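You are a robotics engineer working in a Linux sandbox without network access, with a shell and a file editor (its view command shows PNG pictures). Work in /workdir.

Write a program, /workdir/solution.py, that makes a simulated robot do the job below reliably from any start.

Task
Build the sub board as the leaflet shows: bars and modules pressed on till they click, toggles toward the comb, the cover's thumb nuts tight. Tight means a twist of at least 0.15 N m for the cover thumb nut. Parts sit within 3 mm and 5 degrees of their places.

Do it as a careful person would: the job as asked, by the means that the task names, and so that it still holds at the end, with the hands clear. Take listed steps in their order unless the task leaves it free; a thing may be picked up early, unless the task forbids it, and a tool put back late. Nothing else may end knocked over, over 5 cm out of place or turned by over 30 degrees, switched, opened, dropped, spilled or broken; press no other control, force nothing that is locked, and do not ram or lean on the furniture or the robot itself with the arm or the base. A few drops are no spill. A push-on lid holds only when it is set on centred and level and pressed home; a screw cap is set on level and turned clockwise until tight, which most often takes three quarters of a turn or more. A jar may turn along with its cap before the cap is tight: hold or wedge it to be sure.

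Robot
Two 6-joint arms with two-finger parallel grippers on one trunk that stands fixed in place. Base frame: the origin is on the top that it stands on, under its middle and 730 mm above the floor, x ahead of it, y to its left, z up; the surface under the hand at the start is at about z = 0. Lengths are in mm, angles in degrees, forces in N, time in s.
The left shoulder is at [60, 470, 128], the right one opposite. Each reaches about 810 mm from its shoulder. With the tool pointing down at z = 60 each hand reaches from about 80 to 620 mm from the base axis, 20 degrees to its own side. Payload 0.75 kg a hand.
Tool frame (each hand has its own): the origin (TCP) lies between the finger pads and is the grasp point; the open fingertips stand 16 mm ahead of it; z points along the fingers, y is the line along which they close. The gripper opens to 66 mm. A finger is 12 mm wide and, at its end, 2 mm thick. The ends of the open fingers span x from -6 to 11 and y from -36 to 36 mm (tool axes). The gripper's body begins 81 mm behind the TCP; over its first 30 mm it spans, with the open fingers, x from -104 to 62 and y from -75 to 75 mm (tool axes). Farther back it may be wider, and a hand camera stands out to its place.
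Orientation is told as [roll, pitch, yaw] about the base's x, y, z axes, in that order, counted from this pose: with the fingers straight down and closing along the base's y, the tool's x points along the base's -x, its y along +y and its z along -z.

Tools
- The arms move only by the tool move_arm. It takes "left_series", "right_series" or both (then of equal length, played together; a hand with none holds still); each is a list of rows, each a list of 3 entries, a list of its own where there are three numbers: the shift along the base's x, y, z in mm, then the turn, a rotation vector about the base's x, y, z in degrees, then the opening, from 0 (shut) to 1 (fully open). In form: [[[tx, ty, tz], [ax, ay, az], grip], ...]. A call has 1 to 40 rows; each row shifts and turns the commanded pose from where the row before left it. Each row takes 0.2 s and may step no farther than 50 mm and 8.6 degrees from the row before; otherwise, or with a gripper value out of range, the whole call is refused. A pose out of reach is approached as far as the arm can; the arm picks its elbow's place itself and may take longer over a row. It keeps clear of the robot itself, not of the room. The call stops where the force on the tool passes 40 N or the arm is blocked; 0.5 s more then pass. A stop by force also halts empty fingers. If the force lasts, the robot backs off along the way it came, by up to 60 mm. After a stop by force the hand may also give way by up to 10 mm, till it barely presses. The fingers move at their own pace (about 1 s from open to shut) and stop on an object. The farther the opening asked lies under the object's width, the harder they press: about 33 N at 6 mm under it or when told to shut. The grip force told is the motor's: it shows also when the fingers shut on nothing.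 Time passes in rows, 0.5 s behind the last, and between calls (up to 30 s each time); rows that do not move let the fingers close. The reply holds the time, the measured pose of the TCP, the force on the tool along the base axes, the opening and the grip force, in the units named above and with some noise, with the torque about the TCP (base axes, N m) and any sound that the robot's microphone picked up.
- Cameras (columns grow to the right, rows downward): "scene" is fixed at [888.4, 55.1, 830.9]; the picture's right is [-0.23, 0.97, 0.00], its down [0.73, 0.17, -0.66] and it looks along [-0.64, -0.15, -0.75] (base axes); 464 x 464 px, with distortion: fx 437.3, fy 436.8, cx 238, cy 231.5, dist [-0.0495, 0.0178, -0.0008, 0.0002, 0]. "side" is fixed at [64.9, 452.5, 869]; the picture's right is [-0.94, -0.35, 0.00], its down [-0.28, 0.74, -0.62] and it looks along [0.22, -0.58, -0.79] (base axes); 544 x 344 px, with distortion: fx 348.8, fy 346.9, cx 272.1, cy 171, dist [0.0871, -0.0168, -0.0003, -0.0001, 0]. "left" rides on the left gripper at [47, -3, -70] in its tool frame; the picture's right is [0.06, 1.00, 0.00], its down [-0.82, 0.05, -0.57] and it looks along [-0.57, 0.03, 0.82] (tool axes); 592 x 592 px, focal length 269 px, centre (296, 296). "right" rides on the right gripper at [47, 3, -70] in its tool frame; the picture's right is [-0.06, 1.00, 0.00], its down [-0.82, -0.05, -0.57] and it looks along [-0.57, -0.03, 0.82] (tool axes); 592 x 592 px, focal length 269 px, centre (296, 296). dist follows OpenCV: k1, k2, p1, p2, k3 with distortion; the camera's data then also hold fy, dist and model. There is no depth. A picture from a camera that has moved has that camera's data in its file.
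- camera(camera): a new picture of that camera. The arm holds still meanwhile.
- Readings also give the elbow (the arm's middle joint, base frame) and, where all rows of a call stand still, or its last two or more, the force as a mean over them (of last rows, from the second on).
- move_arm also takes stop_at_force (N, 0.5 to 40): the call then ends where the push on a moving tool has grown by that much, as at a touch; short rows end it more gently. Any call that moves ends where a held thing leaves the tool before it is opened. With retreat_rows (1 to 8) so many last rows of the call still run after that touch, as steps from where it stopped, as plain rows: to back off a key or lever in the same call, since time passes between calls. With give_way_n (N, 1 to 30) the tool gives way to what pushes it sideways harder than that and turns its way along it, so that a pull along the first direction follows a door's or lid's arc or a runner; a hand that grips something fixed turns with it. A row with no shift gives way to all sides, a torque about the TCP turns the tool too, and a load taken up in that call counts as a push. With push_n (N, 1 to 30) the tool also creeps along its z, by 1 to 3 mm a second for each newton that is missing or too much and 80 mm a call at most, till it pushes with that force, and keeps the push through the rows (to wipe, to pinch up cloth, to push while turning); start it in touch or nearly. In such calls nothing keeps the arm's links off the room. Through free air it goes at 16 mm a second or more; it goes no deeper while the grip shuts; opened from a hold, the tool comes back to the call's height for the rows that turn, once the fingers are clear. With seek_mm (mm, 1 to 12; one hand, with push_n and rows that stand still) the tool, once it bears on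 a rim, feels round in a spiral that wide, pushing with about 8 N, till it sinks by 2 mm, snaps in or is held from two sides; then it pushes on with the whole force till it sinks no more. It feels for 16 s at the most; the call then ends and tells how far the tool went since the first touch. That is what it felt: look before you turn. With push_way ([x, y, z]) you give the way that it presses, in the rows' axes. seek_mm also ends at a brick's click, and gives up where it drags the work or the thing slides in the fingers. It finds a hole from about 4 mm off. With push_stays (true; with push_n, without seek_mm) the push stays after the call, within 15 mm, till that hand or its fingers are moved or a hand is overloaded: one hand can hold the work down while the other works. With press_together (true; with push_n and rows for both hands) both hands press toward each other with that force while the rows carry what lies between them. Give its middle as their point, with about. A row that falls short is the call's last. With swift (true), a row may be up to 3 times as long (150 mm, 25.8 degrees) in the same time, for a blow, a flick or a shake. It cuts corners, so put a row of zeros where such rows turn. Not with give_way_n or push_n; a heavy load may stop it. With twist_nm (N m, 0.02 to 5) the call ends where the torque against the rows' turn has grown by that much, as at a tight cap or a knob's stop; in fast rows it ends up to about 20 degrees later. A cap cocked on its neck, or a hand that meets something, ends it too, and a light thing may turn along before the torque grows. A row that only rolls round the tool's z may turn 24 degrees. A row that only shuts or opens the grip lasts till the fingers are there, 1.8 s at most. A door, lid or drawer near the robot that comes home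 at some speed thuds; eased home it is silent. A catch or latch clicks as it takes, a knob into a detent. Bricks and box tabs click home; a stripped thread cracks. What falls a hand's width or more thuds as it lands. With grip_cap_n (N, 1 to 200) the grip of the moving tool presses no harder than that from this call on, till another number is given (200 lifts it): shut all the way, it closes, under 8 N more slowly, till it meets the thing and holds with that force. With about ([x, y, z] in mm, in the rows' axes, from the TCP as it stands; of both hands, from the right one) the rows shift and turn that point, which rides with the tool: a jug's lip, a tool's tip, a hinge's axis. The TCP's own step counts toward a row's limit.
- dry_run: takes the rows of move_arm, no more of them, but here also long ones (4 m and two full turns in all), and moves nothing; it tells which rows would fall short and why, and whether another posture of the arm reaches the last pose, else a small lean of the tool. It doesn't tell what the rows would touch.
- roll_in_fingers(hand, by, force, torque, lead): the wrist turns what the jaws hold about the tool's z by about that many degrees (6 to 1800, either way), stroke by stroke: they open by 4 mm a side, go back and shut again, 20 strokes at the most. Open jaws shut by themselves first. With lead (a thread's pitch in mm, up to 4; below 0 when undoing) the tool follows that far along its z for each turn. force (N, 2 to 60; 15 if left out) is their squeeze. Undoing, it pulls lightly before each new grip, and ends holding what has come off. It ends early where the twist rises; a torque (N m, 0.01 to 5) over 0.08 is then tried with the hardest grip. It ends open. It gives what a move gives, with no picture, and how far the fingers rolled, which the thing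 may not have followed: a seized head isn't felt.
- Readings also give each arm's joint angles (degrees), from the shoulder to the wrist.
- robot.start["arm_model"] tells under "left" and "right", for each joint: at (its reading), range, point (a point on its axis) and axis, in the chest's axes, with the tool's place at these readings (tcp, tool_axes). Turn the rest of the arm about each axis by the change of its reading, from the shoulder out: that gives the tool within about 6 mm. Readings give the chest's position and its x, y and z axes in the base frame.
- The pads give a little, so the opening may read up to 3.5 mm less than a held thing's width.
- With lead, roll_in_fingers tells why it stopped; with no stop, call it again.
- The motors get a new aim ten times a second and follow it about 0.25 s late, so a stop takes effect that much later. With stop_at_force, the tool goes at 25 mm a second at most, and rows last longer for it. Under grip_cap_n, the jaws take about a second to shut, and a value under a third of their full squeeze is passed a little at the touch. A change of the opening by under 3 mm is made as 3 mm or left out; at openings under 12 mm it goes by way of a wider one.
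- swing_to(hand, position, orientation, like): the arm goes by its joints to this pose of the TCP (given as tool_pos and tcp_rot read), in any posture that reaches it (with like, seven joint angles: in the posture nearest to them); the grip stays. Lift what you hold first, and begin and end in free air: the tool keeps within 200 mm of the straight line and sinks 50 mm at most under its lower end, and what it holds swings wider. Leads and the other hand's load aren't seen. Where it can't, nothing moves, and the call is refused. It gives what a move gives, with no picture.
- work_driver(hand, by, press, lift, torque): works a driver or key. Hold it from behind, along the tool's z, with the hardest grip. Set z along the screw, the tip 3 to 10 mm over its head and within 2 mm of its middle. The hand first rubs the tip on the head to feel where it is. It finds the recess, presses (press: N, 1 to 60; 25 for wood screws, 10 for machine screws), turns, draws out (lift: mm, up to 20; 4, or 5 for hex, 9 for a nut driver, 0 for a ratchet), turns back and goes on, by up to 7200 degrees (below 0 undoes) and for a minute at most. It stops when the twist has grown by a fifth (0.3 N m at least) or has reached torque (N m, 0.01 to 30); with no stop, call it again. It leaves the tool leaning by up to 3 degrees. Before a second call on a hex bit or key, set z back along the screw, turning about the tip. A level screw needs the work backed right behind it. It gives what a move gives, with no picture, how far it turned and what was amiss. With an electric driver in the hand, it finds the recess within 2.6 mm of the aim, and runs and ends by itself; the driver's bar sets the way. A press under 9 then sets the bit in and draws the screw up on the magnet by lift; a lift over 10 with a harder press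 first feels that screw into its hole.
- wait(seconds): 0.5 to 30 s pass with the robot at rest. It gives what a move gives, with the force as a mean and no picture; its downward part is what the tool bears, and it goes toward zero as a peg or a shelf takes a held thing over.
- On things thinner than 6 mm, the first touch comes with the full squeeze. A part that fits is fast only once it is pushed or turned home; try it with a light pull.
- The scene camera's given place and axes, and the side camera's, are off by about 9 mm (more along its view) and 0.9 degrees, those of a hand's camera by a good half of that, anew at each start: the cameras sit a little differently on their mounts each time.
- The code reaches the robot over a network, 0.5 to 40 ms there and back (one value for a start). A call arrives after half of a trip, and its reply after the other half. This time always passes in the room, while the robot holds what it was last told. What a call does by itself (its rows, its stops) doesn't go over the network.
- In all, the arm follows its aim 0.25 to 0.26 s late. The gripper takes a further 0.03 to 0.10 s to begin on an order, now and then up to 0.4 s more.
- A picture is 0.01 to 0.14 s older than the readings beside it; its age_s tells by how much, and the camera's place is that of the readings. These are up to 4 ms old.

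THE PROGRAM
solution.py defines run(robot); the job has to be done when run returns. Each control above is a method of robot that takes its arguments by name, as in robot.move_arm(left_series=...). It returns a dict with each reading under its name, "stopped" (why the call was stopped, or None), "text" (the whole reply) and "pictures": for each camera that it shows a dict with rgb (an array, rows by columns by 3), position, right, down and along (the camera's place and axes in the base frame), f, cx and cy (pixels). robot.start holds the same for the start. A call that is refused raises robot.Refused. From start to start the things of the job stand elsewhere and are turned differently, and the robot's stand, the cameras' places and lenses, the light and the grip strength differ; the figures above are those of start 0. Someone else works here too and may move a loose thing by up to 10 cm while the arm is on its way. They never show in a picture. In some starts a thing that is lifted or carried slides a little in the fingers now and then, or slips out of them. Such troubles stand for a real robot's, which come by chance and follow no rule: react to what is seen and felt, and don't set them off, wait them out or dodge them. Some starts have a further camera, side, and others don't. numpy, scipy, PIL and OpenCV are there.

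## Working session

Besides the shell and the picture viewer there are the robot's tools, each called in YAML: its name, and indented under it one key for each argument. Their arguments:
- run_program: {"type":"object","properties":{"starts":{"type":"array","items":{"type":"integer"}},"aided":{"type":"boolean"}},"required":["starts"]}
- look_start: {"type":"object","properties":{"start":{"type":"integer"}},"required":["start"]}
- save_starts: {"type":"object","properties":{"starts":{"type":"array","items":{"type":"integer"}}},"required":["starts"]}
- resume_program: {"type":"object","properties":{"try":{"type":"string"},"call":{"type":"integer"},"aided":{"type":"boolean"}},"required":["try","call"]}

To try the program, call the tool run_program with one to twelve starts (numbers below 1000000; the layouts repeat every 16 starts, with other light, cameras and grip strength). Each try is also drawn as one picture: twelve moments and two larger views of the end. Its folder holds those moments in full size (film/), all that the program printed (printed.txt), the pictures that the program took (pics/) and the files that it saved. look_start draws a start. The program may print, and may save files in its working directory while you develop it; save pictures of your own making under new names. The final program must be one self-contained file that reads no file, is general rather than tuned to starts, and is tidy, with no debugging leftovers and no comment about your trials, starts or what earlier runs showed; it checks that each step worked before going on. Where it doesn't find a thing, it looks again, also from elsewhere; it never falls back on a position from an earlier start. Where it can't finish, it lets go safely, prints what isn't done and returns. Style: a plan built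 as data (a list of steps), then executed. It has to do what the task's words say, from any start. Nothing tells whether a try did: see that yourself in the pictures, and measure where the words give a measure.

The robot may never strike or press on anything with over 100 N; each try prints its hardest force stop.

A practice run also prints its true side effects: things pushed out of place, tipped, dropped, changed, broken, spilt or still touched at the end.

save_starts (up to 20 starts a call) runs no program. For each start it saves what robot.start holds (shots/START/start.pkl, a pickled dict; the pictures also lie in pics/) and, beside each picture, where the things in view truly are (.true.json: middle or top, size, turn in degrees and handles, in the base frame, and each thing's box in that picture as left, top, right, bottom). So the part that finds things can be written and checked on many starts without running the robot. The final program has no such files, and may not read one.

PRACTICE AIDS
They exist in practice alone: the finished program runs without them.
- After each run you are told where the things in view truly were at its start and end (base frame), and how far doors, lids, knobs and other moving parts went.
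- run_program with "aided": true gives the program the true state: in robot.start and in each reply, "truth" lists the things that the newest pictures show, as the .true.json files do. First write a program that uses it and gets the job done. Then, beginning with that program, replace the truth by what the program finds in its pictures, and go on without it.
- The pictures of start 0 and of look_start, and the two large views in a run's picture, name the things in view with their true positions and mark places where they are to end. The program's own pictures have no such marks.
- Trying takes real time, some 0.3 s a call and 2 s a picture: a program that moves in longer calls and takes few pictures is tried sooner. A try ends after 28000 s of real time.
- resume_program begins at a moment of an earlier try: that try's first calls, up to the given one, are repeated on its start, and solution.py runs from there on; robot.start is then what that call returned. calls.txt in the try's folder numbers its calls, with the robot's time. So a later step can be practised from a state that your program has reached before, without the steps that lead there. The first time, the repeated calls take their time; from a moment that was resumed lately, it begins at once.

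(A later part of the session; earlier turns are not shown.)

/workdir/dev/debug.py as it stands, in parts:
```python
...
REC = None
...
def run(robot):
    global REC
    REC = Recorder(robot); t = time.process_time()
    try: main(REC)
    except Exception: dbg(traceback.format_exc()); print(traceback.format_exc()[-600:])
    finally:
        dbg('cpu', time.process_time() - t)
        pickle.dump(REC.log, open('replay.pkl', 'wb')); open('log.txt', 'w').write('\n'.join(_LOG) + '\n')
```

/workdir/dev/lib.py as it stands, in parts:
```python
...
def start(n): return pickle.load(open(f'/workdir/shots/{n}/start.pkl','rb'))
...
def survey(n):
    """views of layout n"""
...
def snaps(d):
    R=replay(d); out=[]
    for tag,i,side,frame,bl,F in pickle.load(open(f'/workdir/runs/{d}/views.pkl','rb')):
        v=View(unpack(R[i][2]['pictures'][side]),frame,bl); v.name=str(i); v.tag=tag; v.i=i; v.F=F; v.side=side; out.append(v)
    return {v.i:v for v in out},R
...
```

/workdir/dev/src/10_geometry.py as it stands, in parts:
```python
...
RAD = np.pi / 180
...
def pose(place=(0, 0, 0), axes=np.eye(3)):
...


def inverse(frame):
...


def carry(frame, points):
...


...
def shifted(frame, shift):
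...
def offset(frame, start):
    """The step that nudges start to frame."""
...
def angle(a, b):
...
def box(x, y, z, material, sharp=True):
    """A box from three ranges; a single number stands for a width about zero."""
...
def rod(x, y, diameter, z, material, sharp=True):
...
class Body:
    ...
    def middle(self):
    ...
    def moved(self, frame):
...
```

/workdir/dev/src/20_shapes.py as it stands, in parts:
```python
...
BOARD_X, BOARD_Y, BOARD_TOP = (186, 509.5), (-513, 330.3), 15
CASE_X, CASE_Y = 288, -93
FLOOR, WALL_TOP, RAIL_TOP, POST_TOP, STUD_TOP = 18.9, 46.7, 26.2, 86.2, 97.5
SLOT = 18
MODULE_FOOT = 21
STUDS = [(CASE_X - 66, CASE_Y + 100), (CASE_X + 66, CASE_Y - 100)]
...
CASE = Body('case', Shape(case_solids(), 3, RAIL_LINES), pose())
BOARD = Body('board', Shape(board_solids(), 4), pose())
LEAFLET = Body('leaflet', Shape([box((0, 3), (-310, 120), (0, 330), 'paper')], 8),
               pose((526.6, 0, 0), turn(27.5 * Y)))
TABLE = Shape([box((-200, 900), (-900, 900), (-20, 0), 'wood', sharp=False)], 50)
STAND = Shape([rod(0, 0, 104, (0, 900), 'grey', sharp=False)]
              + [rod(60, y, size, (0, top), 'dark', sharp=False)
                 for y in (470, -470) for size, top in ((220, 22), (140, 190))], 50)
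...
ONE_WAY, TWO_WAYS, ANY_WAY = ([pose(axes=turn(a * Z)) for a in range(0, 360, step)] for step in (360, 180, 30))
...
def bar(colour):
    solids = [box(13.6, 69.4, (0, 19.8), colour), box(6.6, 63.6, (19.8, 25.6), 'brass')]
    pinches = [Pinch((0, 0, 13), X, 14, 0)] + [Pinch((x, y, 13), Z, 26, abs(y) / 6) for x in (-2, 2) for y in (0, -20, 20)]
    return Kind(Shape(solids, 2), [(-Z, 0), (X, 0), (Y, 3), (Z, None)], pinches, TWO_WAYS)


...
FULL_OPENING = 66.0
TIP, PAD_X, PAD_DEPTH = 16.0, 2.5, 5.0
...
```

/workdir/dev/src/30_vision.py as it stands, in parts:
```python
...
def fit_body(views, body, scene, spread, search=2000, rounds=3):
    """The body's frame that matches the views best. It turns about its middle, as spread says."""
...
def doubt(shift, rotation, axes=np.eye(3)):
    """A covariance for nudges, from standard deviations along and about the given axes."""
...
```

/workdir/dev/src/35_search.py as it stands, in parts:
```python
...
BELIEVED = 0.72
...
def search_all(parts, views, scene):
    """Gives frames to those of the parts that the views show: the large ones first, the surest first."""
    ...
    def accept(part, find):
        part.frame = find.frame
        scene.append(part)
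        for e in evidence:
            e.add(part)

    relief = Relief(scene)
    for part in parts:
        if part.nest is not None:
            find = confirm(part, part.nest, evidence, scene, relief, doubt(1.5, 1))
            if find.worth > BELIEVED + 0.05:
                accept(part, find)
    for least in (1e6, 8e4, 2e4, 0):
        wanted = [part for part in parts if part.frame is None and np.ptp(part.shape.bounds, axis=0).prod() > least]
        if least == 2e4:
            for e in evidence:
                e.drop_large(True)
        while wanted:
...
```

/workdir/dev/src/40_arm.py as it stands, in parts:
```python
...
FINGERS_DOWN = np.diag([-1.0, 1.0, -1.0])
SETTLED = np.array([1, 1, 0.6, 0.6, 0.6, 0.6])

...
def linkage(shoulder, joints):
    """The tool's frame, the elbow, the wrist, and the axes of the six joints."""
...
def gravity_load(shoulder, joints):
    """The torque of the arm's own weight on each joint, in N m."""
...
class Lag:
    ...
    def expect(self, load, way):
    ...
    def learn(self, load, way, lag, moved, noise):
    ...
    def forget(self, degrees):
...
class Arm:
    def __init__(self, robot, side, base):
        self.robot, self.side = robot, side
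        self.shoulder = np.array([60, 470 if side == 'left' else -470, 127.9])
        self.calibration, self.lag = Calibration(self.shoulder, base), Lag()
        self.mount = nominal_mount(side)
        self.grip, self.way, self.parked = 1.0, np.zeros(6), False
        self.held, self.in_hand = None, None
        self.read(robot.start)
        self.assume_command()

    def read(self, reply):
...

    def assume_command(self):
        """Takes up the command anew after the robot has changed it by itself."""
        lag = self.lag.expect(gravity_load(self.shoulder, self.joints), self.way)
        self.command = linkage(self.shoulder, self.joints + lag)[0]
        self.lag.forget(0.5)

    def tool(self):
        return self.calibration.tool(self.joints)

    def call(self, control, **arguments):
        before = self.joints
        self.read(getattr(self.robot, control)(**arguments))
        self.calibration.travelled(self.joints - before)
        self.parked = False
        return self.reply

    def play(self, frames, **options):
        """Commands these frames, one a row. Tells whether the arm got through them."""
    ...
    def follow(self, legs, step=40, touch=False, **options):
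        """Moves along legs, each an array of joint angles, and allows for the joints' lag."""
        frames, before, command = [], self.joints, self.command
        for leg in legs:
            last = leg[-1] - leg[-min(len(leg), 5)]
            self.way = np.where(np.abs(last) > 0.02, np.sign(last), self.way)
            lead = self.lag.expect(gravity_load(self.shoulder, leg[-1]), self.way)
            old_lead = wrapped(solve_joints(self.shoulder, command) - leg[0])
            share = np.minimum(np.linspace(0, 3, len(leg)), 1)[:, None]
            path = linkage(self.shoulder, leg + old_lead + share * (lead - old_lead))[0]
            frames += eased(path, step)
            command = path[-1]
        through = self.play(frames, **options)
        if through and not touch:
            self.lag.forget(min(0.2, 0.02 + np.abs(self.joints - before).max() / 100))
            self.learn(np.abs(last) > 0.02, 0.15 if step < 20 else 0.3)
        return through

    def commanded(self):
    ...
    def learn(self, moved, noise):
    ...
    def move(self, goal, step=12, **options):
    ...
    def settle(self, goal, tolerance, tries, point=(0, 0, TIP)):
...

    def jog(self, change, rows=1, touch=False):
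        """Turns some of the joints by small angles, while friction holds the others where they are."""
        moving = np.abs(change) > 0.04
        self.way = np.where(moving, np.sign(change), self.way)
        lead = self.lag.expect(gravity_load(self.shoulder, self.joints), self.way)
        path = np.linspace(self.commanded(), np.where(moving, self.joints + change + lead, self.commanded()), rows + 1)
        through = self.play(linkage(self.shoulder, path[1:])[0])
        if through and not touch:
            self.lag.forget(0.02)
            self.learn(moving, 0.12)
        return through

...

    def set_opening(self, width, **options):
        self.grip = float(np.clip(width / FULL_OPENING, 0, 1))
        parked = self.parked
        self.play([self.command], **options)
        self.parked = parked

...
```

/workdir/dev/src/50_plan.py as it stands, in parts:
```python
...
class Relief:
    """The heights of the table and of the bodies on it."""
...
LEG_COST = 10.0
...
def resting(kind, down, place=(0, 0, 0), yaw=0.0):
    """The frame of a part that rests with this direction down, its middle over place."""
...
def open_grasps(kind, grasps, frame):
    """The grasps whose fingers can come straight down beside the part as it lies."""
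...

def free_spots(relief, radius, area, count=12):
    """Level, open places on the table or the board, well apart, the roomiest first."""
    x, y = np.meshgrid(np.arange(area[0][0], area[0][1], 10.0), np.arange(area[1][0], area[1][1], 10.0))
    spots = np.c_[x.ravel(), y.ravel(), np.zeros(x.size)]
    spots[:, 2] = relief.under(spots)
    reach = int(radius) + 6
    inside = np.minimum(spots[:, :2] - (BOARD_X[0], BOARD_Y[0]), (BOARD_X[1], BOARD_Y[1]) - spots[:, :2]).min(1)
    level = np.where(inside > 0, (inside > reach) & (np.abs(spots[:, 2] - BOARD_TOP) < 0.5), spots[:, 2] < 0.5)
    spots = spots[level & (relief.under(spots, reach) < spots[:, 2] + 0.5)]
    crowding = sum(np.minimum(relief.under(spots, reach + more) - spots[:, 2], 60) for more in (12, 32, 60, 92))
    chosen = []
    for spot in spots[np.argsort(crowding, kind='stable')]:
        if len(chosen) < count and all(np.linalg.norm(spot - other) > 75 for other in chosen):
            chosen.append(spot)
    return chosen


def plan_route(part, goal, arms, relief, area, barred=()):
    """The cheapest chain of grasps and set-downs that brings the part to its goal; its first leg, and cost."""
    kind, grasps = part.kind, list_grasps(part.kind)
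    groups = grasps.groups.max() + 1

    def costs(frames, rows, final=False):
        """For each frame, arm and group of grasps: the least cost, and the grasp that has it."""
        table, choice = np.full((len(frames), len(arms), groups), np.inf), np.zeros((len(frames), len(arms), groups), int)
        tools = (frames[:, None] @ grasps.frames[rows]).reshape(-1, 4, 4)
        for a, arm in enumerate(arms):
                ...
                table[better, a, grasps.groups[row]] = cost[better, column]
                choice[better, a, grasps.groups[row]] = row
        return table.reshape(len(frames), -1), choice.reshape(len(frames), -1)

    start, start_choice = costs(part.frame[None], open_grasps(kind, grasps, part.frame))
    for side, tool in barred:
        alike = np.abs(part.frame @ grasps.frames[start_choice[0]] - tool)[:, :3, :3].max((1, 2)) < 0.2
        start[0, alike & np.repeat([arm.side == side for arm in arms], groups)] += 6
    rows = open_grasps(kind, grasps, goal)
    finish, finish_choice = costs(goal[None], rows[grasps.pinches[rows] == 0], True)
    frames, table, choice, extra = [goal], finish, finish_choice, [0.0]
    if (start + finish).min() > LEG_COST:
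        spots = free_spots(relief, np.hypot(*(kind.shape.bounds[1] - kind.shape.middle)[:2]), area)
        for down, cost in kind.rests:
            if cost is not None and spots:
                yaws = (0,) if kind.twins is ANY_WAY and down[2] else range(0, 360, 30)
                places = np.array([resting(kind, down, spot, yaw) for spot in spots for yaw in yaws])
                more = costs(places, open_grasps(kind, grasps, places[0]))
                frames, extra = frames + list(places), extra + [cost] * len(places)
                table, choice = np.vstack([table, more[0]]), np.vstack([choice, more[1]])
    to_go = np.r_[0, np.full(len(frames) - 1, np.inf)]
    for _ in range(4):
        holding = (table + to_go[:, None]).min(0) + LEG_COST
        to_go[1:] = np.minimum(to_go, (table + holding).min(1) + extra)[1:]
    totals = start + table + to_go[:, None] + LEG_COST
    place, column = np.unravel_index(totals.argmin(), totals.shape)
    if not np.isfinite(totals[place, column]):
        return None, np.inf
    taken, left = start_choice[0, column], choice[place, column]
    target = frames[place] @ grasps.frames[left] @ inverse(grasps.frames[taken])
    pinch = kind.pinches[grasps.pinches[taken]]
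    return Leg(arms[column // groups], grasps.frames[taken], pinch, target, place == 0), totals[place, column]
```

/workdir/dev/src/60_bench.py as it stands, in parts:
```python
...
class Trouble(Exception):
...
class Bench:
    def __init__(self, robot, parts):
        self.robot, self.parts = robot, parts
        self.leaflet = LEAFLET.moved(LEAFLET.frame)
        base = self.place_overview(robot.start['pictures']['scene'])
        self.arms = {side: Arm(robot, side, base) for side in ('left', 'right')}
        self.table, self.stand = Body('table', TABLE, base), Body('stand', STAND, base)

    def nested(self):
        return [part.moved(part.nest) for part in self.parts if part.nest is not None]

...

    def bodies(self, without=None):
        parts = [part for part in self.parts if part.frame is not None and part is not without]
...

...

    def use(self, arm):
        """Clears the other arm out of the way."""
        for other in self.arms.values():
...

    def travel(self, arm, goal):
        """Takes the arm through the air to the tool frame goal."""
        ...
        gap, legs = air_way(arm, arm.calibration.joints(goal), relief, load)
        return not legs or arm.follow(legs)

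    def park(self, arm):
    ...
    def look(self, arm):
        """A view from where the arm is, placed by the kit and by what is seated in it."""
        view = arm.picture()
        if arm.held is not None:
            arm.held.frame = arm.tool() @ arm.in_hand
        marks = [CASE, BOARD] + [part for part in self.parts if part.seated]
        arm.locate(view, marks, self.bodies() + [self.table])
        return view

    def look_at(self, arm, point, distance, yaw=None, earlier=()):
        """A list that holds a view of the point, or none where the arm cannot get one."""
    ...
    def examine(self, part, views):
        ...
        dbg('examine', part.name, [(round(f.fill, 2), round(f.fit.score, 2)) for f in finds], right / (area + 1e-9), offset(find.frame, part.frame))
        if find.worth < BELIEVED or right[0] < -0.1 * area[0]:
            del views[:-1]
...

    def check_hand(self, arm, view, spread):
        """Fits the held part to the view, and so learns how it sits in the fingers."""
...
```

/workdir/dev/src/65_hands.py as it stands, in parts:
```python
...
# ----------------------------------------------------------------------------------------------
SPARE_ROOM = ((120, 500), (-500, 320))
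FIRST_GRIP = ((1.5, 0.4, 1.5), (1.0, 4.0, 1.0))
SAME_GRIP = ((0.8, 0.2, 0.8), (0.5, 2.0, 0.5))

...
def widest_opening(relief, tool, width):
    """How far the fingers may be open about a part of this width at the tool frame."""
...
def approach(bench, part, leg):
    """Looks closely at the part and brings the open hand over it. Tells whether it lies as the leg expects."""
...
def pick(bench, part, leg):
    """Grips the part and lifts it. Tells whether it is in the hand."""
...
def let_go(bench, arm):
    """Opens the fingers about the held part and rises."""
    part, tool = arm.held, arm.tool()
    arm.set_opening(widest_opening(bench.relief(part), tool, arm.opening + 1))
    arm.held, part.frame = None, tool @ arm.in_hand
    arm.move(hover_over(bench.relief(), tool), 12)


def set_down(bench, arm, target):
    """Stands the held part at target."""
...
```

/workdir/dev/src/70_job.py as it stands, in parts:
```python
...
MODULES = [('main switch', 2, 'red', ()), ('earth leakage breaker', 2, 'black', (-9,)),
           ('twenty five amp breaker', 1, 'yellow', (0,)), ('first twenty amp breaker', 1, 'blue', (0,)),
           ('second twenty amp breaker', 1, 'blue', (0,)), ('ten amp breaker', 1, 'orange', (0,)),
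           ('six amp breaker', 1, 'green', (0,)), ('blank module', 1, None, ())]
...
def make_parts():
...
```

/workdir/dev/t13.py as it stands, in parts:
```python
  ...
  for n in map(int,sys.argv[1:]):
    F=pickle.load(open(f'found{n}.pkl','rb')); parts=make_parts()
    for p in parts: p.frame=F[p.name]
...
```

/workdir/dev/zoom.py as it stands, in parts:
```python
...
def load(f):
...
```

View /workdir/v/a.png

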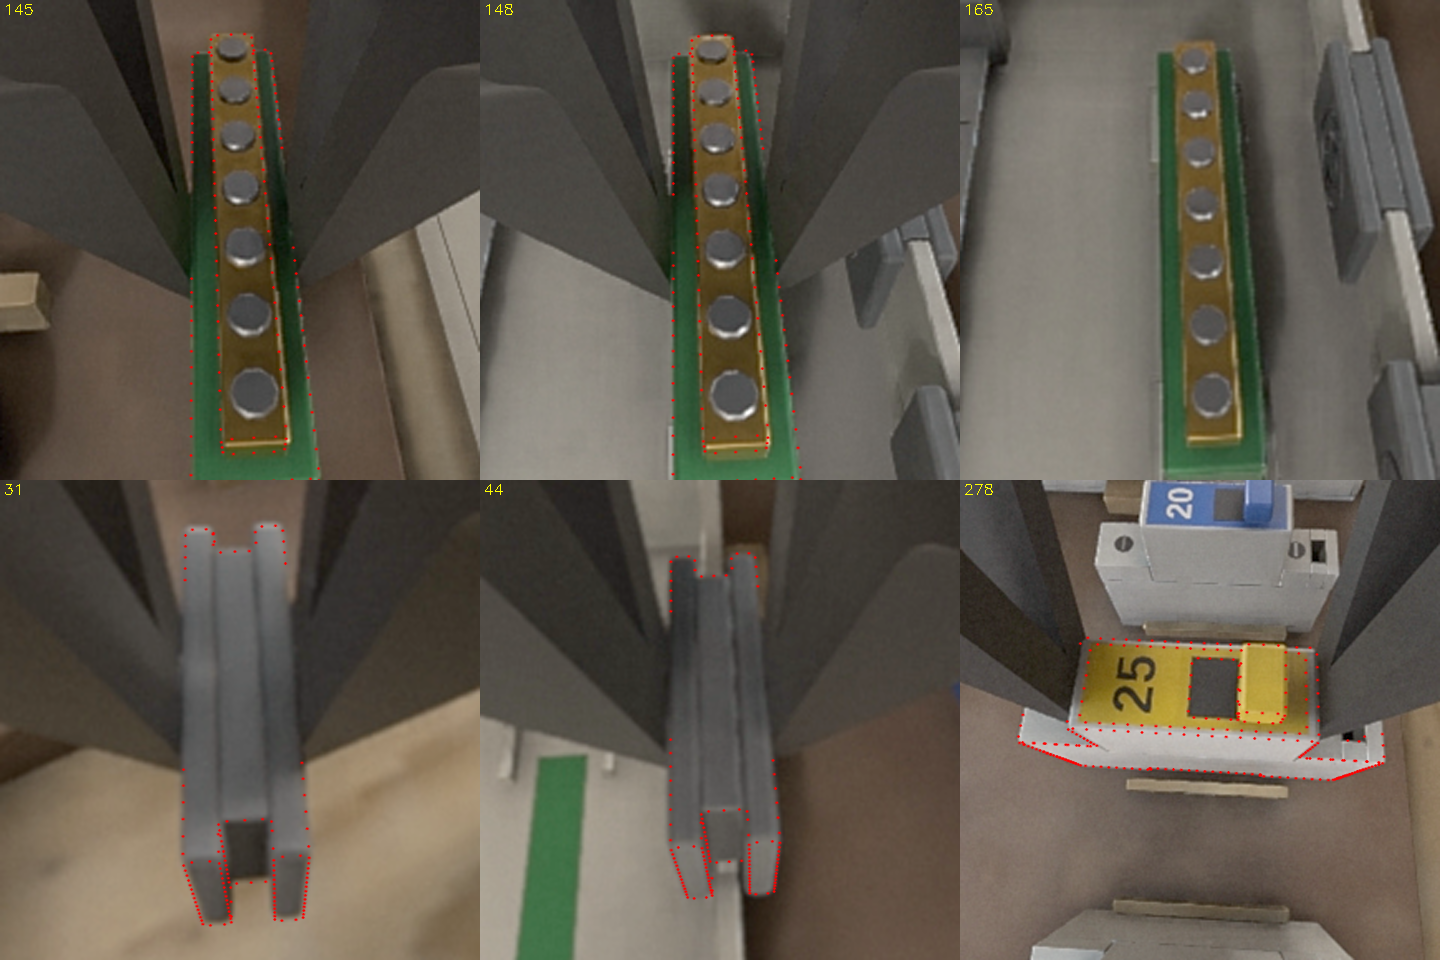

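```bash
cd /workdir/dev; python3 - <<'E'
p='src/20_shapes.py'; s=open(p).read()
s=s.replace("""box(6.6, 63.6, (19.8, 25.6), 'brass')]
""","""box(6.6, 63.6, (19.8, 25.6), 'brass')]
    solids += [rod(0, 9 * k, 4.9, (25.6, 26.2), 'steel') for k in range(-3, 4)]
""")
open(p,'w').write(s)

p='src/40_arm.py'; s=open(p).read()
a=s.index("    def assume_command"); b=s.index("    def tool(self):\n        return self.calibration")
s=s[:a]+'''    def assume_command(self):
        """Guesses the command after the robot has changed it by itself."""
        lag = self.lag.expect(gravity_load(self.shoulder, self.joints), self.way)
        self.command, self.guessing = linkage(self.shoulder, self.joints + lag)[0], True

    def restate_command(self):
        """Tells the robot the command outright, so that it is known again. For use in free air."""
        self.assume_command()
        angles = Rotation.from_matrix(self.command[:3, :3] @ FINGERS_DOWN).as_euler('xyz', degrees=True)
        try:
            self.call('swing_to', hand=self.side, position=self.command[:3, 3].tolist(), orientation=angles.tolist(),
                      like=list(self.reply[self.side + '_joint angles']))
            self.guessing = bool(self.reply['stopped'])
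        except self.robot.Refused:
            self.lag.forget(0.5)

'''+s[b:]
s=s.replace("""        self.parked = False
        return self.reply
""","""        self.parked = False
        self.clicked |= 'snap' in self.reply['text'] or 'click' in self.reply['text']
        return self.reply
""")
s=s.replace("self.held, self.in_hand = None, None","self.held, self.in_hand, self.clicked = None, None, False")
s=s.replace("""            self.way = np.where(np.abs(last) > 0.02, np.sign(last), self.way)
""","""            moving = (np.abs(last) > 0.3) | (np.abs(leg[-1] - leg[0]) > STILL)
            self.way = np.where(moving, np.sign(last), self.way)
""")
s=s.replace("self.learn(np.abs(last) > 0.02, 0.15 if step < 20 else 0.3)","self.learn(moving, 0.15 if step < 20 else 0.4)")
s=s.replace("SETTLED =","STILL = np.array([0.05, 0.2, 0.12, 0.08, 0.08, 0.08])\nSETTLED =")
a=s.index("    def jog(self"); b=s.index("    def set_opening")
s=s[:a]+'''    def bear(self, goal, point, newtons, steer=0.8):
        """Bears down by so much more, and steers the point of the tool sideways toward where it lies at goal."""
        rates, miss = self.rates(point), self.miss(goal, point)
        miss[2] = 0
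        change = steer * np.linalg.solve(rates, miss) - YIELD * rates[2] / RAD / 1000 * newtons
        path = linkage(self.shoulder, self.commanded() + np.array([0.5, 1])[:, None] * change)[0]
        return self.play(path)

'''+s[b:]
s=s.replace("SETTLED =","YIELD = np.array([0.2, 0.2, 0.2, 0.35, 0.35, 0.35])\nSETTLED =")
open(p,'w').write(s)

p='src/50_plan.py'; s=open(p).read()
s=s.replace('''def plan_route(part, goal, arms, relief, area, barred=()):
    """The cheapest chain of grasps and set-downs that brings the part to its goal; its first leg, and cost."""''','''def plan_route(part, goal, arms, relief, barred=()):
    """The first leg, and the cost, of the cheapest chain of grasps and set-downs that brings the part to goal.

    With no goal, the part is only to go to some free place. Barred grasps have failed before."""''')
a=s.index("    rows = open_grasps(kind, grasps, goal)"); b=s.index("    totals = start + table")
s=s[:a]+'''    if not np.isfinite(start.min()):
        return None, np.inf
    rows = open_grasps(kind, grasps, part.frame if goal is None else goal)
    frames, extra = [part.frame if goal is None else goal], [0.0]
    table, choice = costs(frames[0][None], rows[(grasps.pinches[rows] == 0) & (goal is not None)], True)
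    if (start + table).min() > LEG_COST:
        spots = free_spots(relief, np.hypot(*(kind.shape.bounds[1] - kind.shape.middle)[:2]))
        spots = [spot for spot in spots if goal is not None or np.linalg.norm(spot - part.middle()) > 200]
        for down, cost in kind.rests:
            if cost is not None and spots:
                yaws = (0,) if kind.twins is ANY_WAY and down[2] else range(0, 360, 30)
                places = np.array([resting(kind, down, spot, yaw) for spot in spots for yaw in yaws])
                more = costs(places, open_grasps(kind, grasps, places[0]))
                kept = 0 if goal is not None else 10 * (angle(part.frame[:3, :3] @ down, -Z) > 30)
                frames, extra = frames + list(places), extra + [cost + kept] * len(places)
                table, choice = np.vstack([table, more[0]]), np.vstack([choice, more[1]])
    to_go = np.r_[0, np.full(len(frames) - 1, np.inf)] if goal is not None else np.array(extra)
    for _ in range(4):
        holding = (table + to_go[:, None]).min(0) + LEG_COST
        to_go[1:] = np.minimum(to_go, (table + holding).min(1) + extra)[1:]
'''+s[b:]
s=s.replace("def free_spots(relief, radius, area, count=12):","def free_spots(relief, radius, count=16):")
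s=s.replace("np.meshgrid(np.arange(area[0][0], area[0][1], 10.0), np.arange(area[1][0], area[1][1], 10.0))","np.meshgrid(np.arange(120, 500, 10.0), np.arange(-490, 320, 10.0))")
s=s.replace("""    level = np.where(inside > 0, (inside > reach) & (np.abs(spots[:, 2] - BOARD_TOP) < 0.5), spots[:, 2] < 0.5)
""","""    level = np.where(inside > 0, (inside > reach) & (np.abs(spots[:, 2] - BOARD_TOP) < 0.5),
                     (spots[:, 2] < 0.5) & (np.abs(spots[:, 1]) < 250))
""")
open(p,'w').write(s)

p='src/60_bench.py'; s=open(p).read()
s=s.replace("""        self.table, self.stand = Body('table', TABLE, base), Body('stand', STAND, base)
""","""        self.table, self.stand = Body('table', TABLE, base), Body('stand', STAND, base)
        for arm in self.arms.values():
            arm.restate_command()
""")
a=s.index("    def bodies(self"); b=s.index("    def use(self")
s=s[:a]+'''    def bodies(self, *without):
        parts = [part for part in self.parts if part.frame is not None and part not in without]
        return [CASE, BOARD, self.leaflet, self.stand] + parts

    def relief(self, *without):
        return Relief(self.bodies(*without, *(arm.held for arm in self.arms.values())))

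'''+s[b:]
s=s.replace("""        return not legs or arm.follow(legs)
""","""        dbg('travel', arm.side, gap, goal[:3, 3]) if gap < 22 else None
        through = not legs or arm.follow(legs)
        if through and arm.guessing:
            arm.restate_command()
        return through
""")
s=s.replace("if find.worth < BELIEVED or right[0] < -0.1 * area[0]:","if find.worth < BELIEVED - 0.2 or right[0] < -0.2 * area[0]:")
s=s.replace('''    def check_hand(''','''    def seek(self, part):
        """Looks for a part whose place is unknown: where it was last, then all over, nearer each time."""
        places = [] if part.last_seen is None else [(*part.last_seen[:2], distance) for distance in (190, 280)]
        places += [(x, y, distance) for distance in (200, 290) for x, y in SWEEP]
        for x, y, distance in places:
            arm = self.arms['left' if y > 20 else 'right']
            if arm.grip < 1:
                arm.set_opening(FULL_OPENING)
            views = self.look_at(arm, (x, y, BOARD_TOP), distance)
            views += self.look_at(arm, (x, y, BOARD_TOP), distance, earlier=[view.frame for view in views])
            search_all([other for other in self.parts if other.frame is None], views, self.bodies() + [self.table])
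            dbg('seek', part.name, x, y, part.frame is not None)
            if part.frame is not None:
                return
        raise Trouble('it is nowhere to be seen')

    def check_hand(''')
s=s.replace("SIGHT =","SWEEP = [(240, -290), (220, -490), (150, -330), (150, -130), (440, -200), (440, -20), (400, -440), (450, 180),\n         (300, 200), (140, 120), (290, -90), (320, 370)]\nSIGHT =")
open(p,'w').write(s)

p='src/35_search.py'; s=open(p).read()
s=s.replace("""        if part.nest is not None:
            find""","""        if part.nest is not None and part.last_seen is None:
            find""")
open(p,'w').write(s)

p='src/65_hands.py'; s=open(p).read()
s=s.replace("SPARE_ROOM = ((120, 500), (-500, 320))\n","")
a=s.index("def set_down")
s=s[:a]+'''def still_held(bench, arm, spread=SAME_GRIP):
    """Looks at the held part anew. Where it has left the fingers, its place becomes unknown."""
    part = arm.held
    if arm.opening > 3:
        view = bench.look(arm)
        if not bench.check_hand(arm, view, spread):
            bench.check_hand(arm, view, LOOSE_GRIP)
        return True
    part.last_seen, part.frame, arm.held = arm.tool()[:3, 3], None, None
    return False


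def set_down(bench, arm, target):
    """Stands the held part at target."""
    bench.travel(arm, shifted(target @ inverse(arm.in_hand), 30 * Z))
    if not still_held(bench, arm):
        return
    part, tool = arm.held, target @ inverse(arm.in_hand)
    arm.move(shifted(tool, 12 * Z), 10)
    for depth in (2.5, 5, 8):
        arm.move(shifted(tool, -depth * Z), 4, touch=True)
        dbg('set down', arm.miss(tool), arm.force)
        if arm.miss(tool)[2] > -0.7:
            break
    let_go(bench, arm)
    part.frame = target


# ----------------------------------------------------------------------------------------------
# Seating a part
# ----------------------------------------------------------------------------------------------
def line_up(arm, tool, point, height):
    """Brings the point of the tool straight over where it lies at the frame tool, by about this height."""
    goal = shifted(tool, height * Z)
    for attempt in range(7):
        miss = arm.miss(goal, point)
        if np.abs(miss[:2]).max() < 0.35 + 0.07 * attempt and np.abs(miss[3:]).max() < 0.7 and -4 < miss[2] < 2:
            break
        arm.move(shifted(goal, np.clip(-miss[2] - 1, -1, 2.5) * Z), 4)
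    dbg('lined up', attempt, arm.miss(goal, point))


def press(arm, tool, point, newtons):
    """Bears down in small steps, straight over the frame tool, till a click or this force."""
    arm.clicked = False
    for _ in range(14):
        if arm.clicked or arm.force[2] > newtons or arm.miss(tool, point)[2] > 5:
            break
        through = arm.bear(tool, point, 3.5)
        dbg('  bear', arm.miss(tool, point), arm.force, arm.commanded() - arm.joints, arm.clicked)
        if not through:
            break


def seat(bench, arm, goal, seating):
    """Lowers the held part into its seat, and presses it there. Tells whether it felt right."""
    def tool(height=0.0, shift=np.zeros(3)):
        return shifted(goal, height * Z + shift) @ inverse(arm.in_hand)

    part, aside = arm.held, seating.aside * Y
    bench.travel(arm, tool(seating.clear + 12, aside))
    if not still_held(bench, arm):
        return False
    if seating.aside:
        arm.settle(tool(seating.clear + 6, aside), 1.5, 2)
    arm.move(tool(seating.drop + 11, aside), 12)
    for shift in seating.shifts:
        if not still_held(bench, arm):
            return False
        point, shift = arm.in_hand[:3, 3], np.array([*shift, 0])
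        line_up(arm, tool(0, shift), point, seating.drop + 3.5)
        arm.move(tool(seating.drop - 5, shift), 3, touch=True)
        dbg('sunk', arm.miss(tool(), point), arm.force)
        if seating.drop > 7 and arm.miss(tool(), point)[2] > 2 - seating.drop:
            arm.move(tool(-1, shift), 6, touch=True)
            dbg('lowered', arm.miss(tool(), point), arm.force)
        press(arm, tool(0, shift), (0, 0, TIP), seating.force)
        still_held(bench, arm)
        dbg('by vision', offset(part.frame, goal))
        home = arm.clicked if seating.clicks else part.frame[2, 3] - goal[2, 3] < seating.slack
        if home:
            return True
        arm.move(tool(seating.drop + 9), 8)
    return False
'''
s=s.replace("SAME_GRIP = ((0.8, 0.2, 0.8), (0.5, 2.0, 0.5))","SAME_GRIP = ((1.2, 0.2, 1.2), (0.5, 2.5, 0.5))\nLOOSE_GRIP = ((5, 0.5, 5), (1.0, 12.0, 1.0))")
s=s.replace("""    if arm.held is not None:
        bench.check_hand(arm, bench.look(arm), FIRST_GRIP)
    return arm.held is not None
""","""    return arm.held is not None and still_held(bench, arm, FIRST_GRIP)
""")
s=s.replace("""    arm.set_opening(widest_opening(bench.relief(part), tool, arm.opening + 1))
""","""    arm.move(tool, 6, touch=True)
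    arm.set_opening(widest_opening(bench.relief(part), tool, arm.opening + 1))
""")
open(p,'w').write(s)
E
cat >> src/70_job.py <<'E'


Step = namedtuple('Step', 'name goal seating')
Seating = namedtuple('Seating', 'clear drop aside force clicks slack shifts')
ACROSS = [(0, 0), (0.6, 0), (-0.6, 0), (1.2, 0), (-1.2, 0)]
AROUND = [(0, 0), (0.7, 0.7), (-0.7, -0.7), (0.7, -0.7), (-0.7, 0.7), (0, 0)]


def make_plan():
    plan = [Step('cable entry', pose((376.6, CASE_Y + y, z)), Seating(30, WALL_TOP - z, 0, 10, False, 2.5, AROUND))
            for y, z in ((55, 24), (0, 26.8), (-55, 24))]
    plan += [Step(name, pose((CASE_X + 60, CASE_Y + y, FLOOR)), Seating(12, 4.6, 0, 32, True, 2, AROUND))
             for name, y in (('earth bar', 43), ('neutral bar', -43))]
    edge = CASE_Y + 5 * SLOT
    for name, poles, colour, _ in MODULES:
        plan.append(Step(name.replace('first ', '').replace('second ', ''), pose((CASE_X, edge - SLOT * poles / 2, MODULE_FOOT)),
                         Seating(80, 5.2 if colour else 19.1, -3, 32, True, 2, ACROSS)))
        edge -= SLOT * poles
    plan.append(Step('comb busbar', pose((253.5, CASE_Y - SLOT, 60.7)), Seating(42, 9.8, 0, 12, False, 2.5, AROUND)))
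    plan.append(Step('sub board cover', pose((CASE_X, CASE_Y, 47.5)), Seating(56, 11, 0, 8, False, 4, AROUND)))
    plan += [Step('cover thumb nut', pose((*stud, 90)), Seating(16, 7.5, 0, 5, False, 9, AROUND)) for stud in STUDS]
    return plan


def choose(bench, step, barred):
    """The part that the step calls for, and the first leg of its route; or another part that is in its way."""
    parts = [part for part in bench.parts if step.name in part.name and not part.seated]
    if all(part.frame is None for part in parts):
        bench.seek(parts[0])
    arms = list(bench.arms.values())
    routes = [(*plan_route(part, step.goal, arms, bench.relief(part), barred), part)
              for part in parts if part.frame is not None]
    leg, cost, part = min(routes, key=lambda route: route[1])
    if leg is None:
        others = [other for other in bench.parts if other.frame is not None and not other.seated and other is not part]
        for other in sorted(others, key=lambda other: np.linalg.norm(other.middle() - part.middle()))[:3]:
            if plan_route(part, step.goal, arms, bench.relief(part, other))[0] is not None:
                leg, cost = plan_route(other, None, arms, bench.relief(other), barred)
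                if leg is not None:
                    return other, leg
    return part, leg


def carry_out(bench, step):
    barred = []
    for _ in range(14):
        part, leg = choose(bench, step, barred)
        if leg is None:
            raise Trouble('there is no way to take hold of it')
        dbg('LEG', part.name, leg.arm.side, leg.pinch.point, leg.final, leg.target[:3, 3], angle((part.frame @ leg.grasp)[:3, 2], -Z))
        if not approach(bench, part, leg):
            continue
        tool = part.frame @ leg.grasp
        if not pick(bench, part, leg):
            barred.append((leg.arm.side, tool))
        elif not leg.final:
            set_down(bench, leg.arm, leg.target)
        elif seat(bench, leg.arm, leg.target, step.seating):
            if 'nut' in step.name:
                tighten(bench, leg.arm)
            else:
                let_go(bench, leg.arm)
            leg.arm.set_opening(FULL_OPENING)
            views = [bench.look(leg.arm)]
            frame, fit = fit_body(views, part.moved(leg.target), bench.bodies(part), doubt(1.5, 2))
            dbg('RESULT', part.name, fit.score, offset(frame, leg.target), truth_of(part.name))
            part.frame, part.seated = frame, True
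            return
        elif leg.arm.held is not None:
            raise Trouble('it does not go in')
    raise Trouble('it would not come to its place')


def tighten(bench, arm):
    for _ in range(3):
        reply = arm.call('roll_in_fingers', hand=arm.side, by=1800, force=15, torque=0.25, lead=1.0)
        dbg('roll', arm.tool()[:3, 3], said(reply))
        if reply['stopped']:
            break
    arm.assume_command()
    arm.grip = arm.opening / FULL_OPENING
    arm.held = None
    arm.move(shifted(arm.tool(), 40 * Z))


def run(robot):
    bench, plan = Bench(robot, make_parts()), make_plan()
    bench.survey()
    for step in plan:
        carry_out(bench, step)
        checkpoint(bench, step)
    for arm in bench.arms.values():
        bench.park(arm)
E
cat > hooks.py <<'E'
def said(r): return [l for l in r['text'].splitlines() if not l.startswith(('left','right','chest','time'))]
def truth_of(name): return [(t['centre'],t['yaw'],t['tilt']) for t in REC.log[-1][2].get('truth',[]) if t['name'] in name and 195<t['centre'][0]<385 and -260<t['centre'][1]<70]
VIEWS=[]
_look=Bench.look
def _look2(b,arm):
    v=_look(b,arm); VIEWS.append((arm.held and arm.held.name,len(REC.log)-1,arm.side,v.frame,v.blinds,{p.name:p.frame for p in b.parts},arm.mount,v.located))
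    if not v.located: dbg('NOT LOCATED')
    return v
Bench.look=_look2
_call=Arm.call
def _call2(a,control,**kw):
    r=_call(a,control,**kw); t=[l for l in said(r) if not l.startswith('stops so far')]
    if t and t!=['heard: snap'] and control!='roll_in_fingers': dbg('SAID',t)
    CMDS.append((len(REC.log)-1,a.side,a.command,a.joints,a.guessing))
    return r
Arm.call=_call2; CMDS=[]
STATES=[]
def checkpoint(b,step):
    STATES.append((len(REC.log)-1,step.name,pickle.dumps(({p.name:(p.frame,p.seated,p.last_seen) for p in b.parts},{s:(a.calibration.__dict__,a.lag.__dict__,{k:v for k,v in a.__dict__.items() if k not in('robot','calibration','lag','reply','held')}) for s,a in b.arms.items()},b.stand.frame))))
    dbg('CHECKPOINT',step.name)
def finish():
    pickle.dump(VIEWS,open('views.pkl','wb')); pickle.dump(STATES,open('states.pkl','wb')); pickle.dump(CMDS,open('cmds.pkl','wb'))
E
sed -i "s/        dbg('cpu', time.process_time() - t)/        dbg('cpu', time.process_time() - t); finish()/" debug.py
sed -i "s/for tag,i,side,frame,bl,F in pickle/for tag,i,side,frame,bl,F,*more in pickle/; s/v.side=side; out.append(v)/v.side=side; v.more=more; out.append(v)/" lib.py
cat >> lib.py <<'E'
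def dbg(*a): pass
E
cat > t12.py <<'E'
exec(open('lib.py').read())
class Fake: pass
for n in map(int,sys.argv[1:]):
    vs,bases,R=survey(n); F=pickle.load(open(f'found{n}.pkl','rb')); parts=make_parts()
    rb=Fake(); rb.start=R[0][2]; b=Bench.__new__(Bench); b.arms={s:Arm(rb,s,bases[s]) for s in ('left','right')}; b.parts=parts; b.leaflet=LEAFLET; b.stand=Body('stand',STAND,bases['right'])
    for p in parts: p.frame=F[p.name]
    print('layout',n)
    for st in make_plan():
        if all(p.frame is None for p in parts if st.name in p.name and not p.seated): continue
        out=[]; t=time.time()
        for _ in range(7):
            p,leg=choose(b,st,[])
            if leg is None: out.append('NO ROUTE at %s tilt %d'%(p.middle().round(),angle(p.frame[:3,2],Z))); break
            tg=leg.target; a=p.frame@leg.grasp; c=tg@leg.grasp
            out.append('%s%s p%d %d>%d %s'%('' if st.name in p.name else 'MOVE '+p.name+' ',leg.arm.side[0],[q is leg.pinch for q in p.kind.pinches].index(True),angle(a[:3,2],-Z),angle(c[:3,2],-Z),'G' if leg.final else carry(tg,p.shape.middle).round().astype(int)[:2]))
            p.frame=tg
            if leg.final: break
        p.frame=st.goal; p.seated=True
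        if len(out)>2 or 'NO' in out[0]: print('  %-12s'%(p.name[:12]),' | '.join(out))
E
(python3 t12.py 0 1 2 3 4 5 6 7 > o1.txt &  python3 t12.py 8 9 10 11 12 13 14 15 > o2.txt; wait); cat o1.txt o2.txt | cut -c1-230 | sed 's/  */ /g'; ./build.sh none.py 2>/dev/null
```

```text
layout 0
 earth bar r p1 14>14 [ 120 -240] | l p1 45>44 [120 200] | l p0 44>45 [ 120 -240] | r p0 0>0 G
 neutral bar r p6 29>59 [ 120 -240] | r p0 44>45 [ 120 -160] | r p0 0>0 G
 main switch l p5 14>14 [120 240] | r p0 44>45 [ 120 -240] | r p0 0>0 G
 cover thumb r p1 30>60 [ 430 -480] | r p0 44>45 [ 350 -480] | r p0 0>0 G
layout 1
 neutral bar r p1 30>60 [ 120 -240] | r p0 44>45 [ 120 -160] | r p0 0>0 G
 main switch l p0 0>0 [120 220] | l p0 44>45 [ 120 -240] | r p0 0>0 G
layout 2
 main switch l p4 14>14 [ 120 -120] | r p0 29>59 [ 120 -120] | r p0 0>0 G
layout 3
 earth bar r p1 0>0 [ 120 -240] | l p1 45>44 [120 200] | l p0 44>45 [ 120 -240] | r p0 0>0 G
layout 4
 earth bar r p1 0>0 [ 120 -240] | l p1 45>44 [120 200] | l p0 44>45 [ 120 -240] | r p0 0>0 G
 neutral bar r p1 0>0 [ 120 -240] | l p1 45>44 [120 200] | l p0 44>45 [ 120 -240] | r p0 0>0 G
 main switch NO ROUTE at [526. 196. 28.] tilt 108
layout 5
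 earth bar r p1 45>45 [ 120 -240] | r p0 44>45 [ 120 -160] | r p0 0>0 G
 neutral bar NO ROUTE at [ 442. -280. 22.] tilt 89
 main switch l p0 0>0 [120 220] | r p0 44>45 [ 120 -240] | r p0 0>0 G
layout 6
 earth bar r p2 44>44 [ 280 -330] | r p0 44>45 [ 280 -330] | r p0 0>0 G
 neutral bar r p2 30>59 [ 280 -330] | r p0 44>45 [ 120 -140] | r p0 0>0 G
 main switch l p0 0>0 [120 220] | r p0 44>45 [ 120 -240] | r p0 0>0 G
 comb busbar NO ROUTE at [ 466. -110. 22.] tilt 25
layout 7
 earth bar r p1 0>0 [ 120 -240] | l p1 45>45 [120 200] | l p0 44>45 [ 120 -240] | r p0 0>0 G
 neutral bar NO ROUTE at [502. -22. 22.] tilt 89
 earth leakag l p0 45>45 [120 230] | l p0 0>0 [120 70] | r p0 0>0 G
layout 8
layout 9
 cable entry r p2 0>0 [ 260 -360] | r p2 44>45 [ 120 -160] | r p0 0>0 G
 earth bar r p1 0>0 [ 120 -240] | l p1 45>44 [120 200] | l p0 44>45 [ 120 -240] | r p0 0>0 G
 neutral bar MOVE blank module l p0 14>14 [120 140] | l p5 15>15 [ 120 -160] | r p1 30>59 [ 280 -280] | r p0 44>45 [ 280 -280] | r p0 0>0 G
 main switch l p4 14>14 [120 240] | l p0 44>45 [ 120 -240] | r p0 0>0 G
layout 10
 neutral bar r p2 15>14 [ 120 -240] | r p4 29>59 [ 120 -240] | r p0 29>59 [ 270 -470] | r p0 0>0 G
 comb busbar NO ROUTE at [ 425. -180. 22.] tilt 24
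layout 11
 cable entry NO ROUTE at [ 162. -345. 2.] tilt 90
 earth bar r p1 15>14 [ 120 -240] | l p1 45>45 [120 200] | l p0 44>45 [ 120 -240] | r p0 0>0 G
 neutral bar MOVE blank module l p0 14>14 [120 60] | r p6 29>59 [ 120 -240] | r p0 44>45 [ 120 -160] | r p0 0>0 G
 main switch l p0 0>0 [120 240] | l p0 44>45 [120 160] | l p0 0>0 G
layout 12
 neutral bar r p2 30>60 [ 120 -240] | r p0 44>45 [ 120 -160] | r p0 0>0 G
 comb busbar NO ROUTE at [412. -69. 21.] tilt 24
layout 13
 earth bar l p3 44>44 [120 200] | l p0 44>45 [ 120 -240] | r p0 0>0 G
 neutral bar r p6 29>59 [ 120 -240] | r p0 44>45 [ 120 -160] | r p0 0>0 G
layout 14
 neutral bar r p1 15>14 [ 120 -240] | l p4 45>45 [120 200] | l p0 44>45 [ 120 -240] | r p0 0>0 G
layout 15
 neutral bar MOVE blank module l p0 14>14 [120 140] | r p1 15>14 [ 120 -160] | r p1 45>45 [ 120 -240] | r p0 44>45 [ 120 -160] | r p0 0>0 G
 main switch l p0 15>14 [120 240] | l p0 44>45 [ 120 -240] | r p0 0>0 G
2033 solution.py
```

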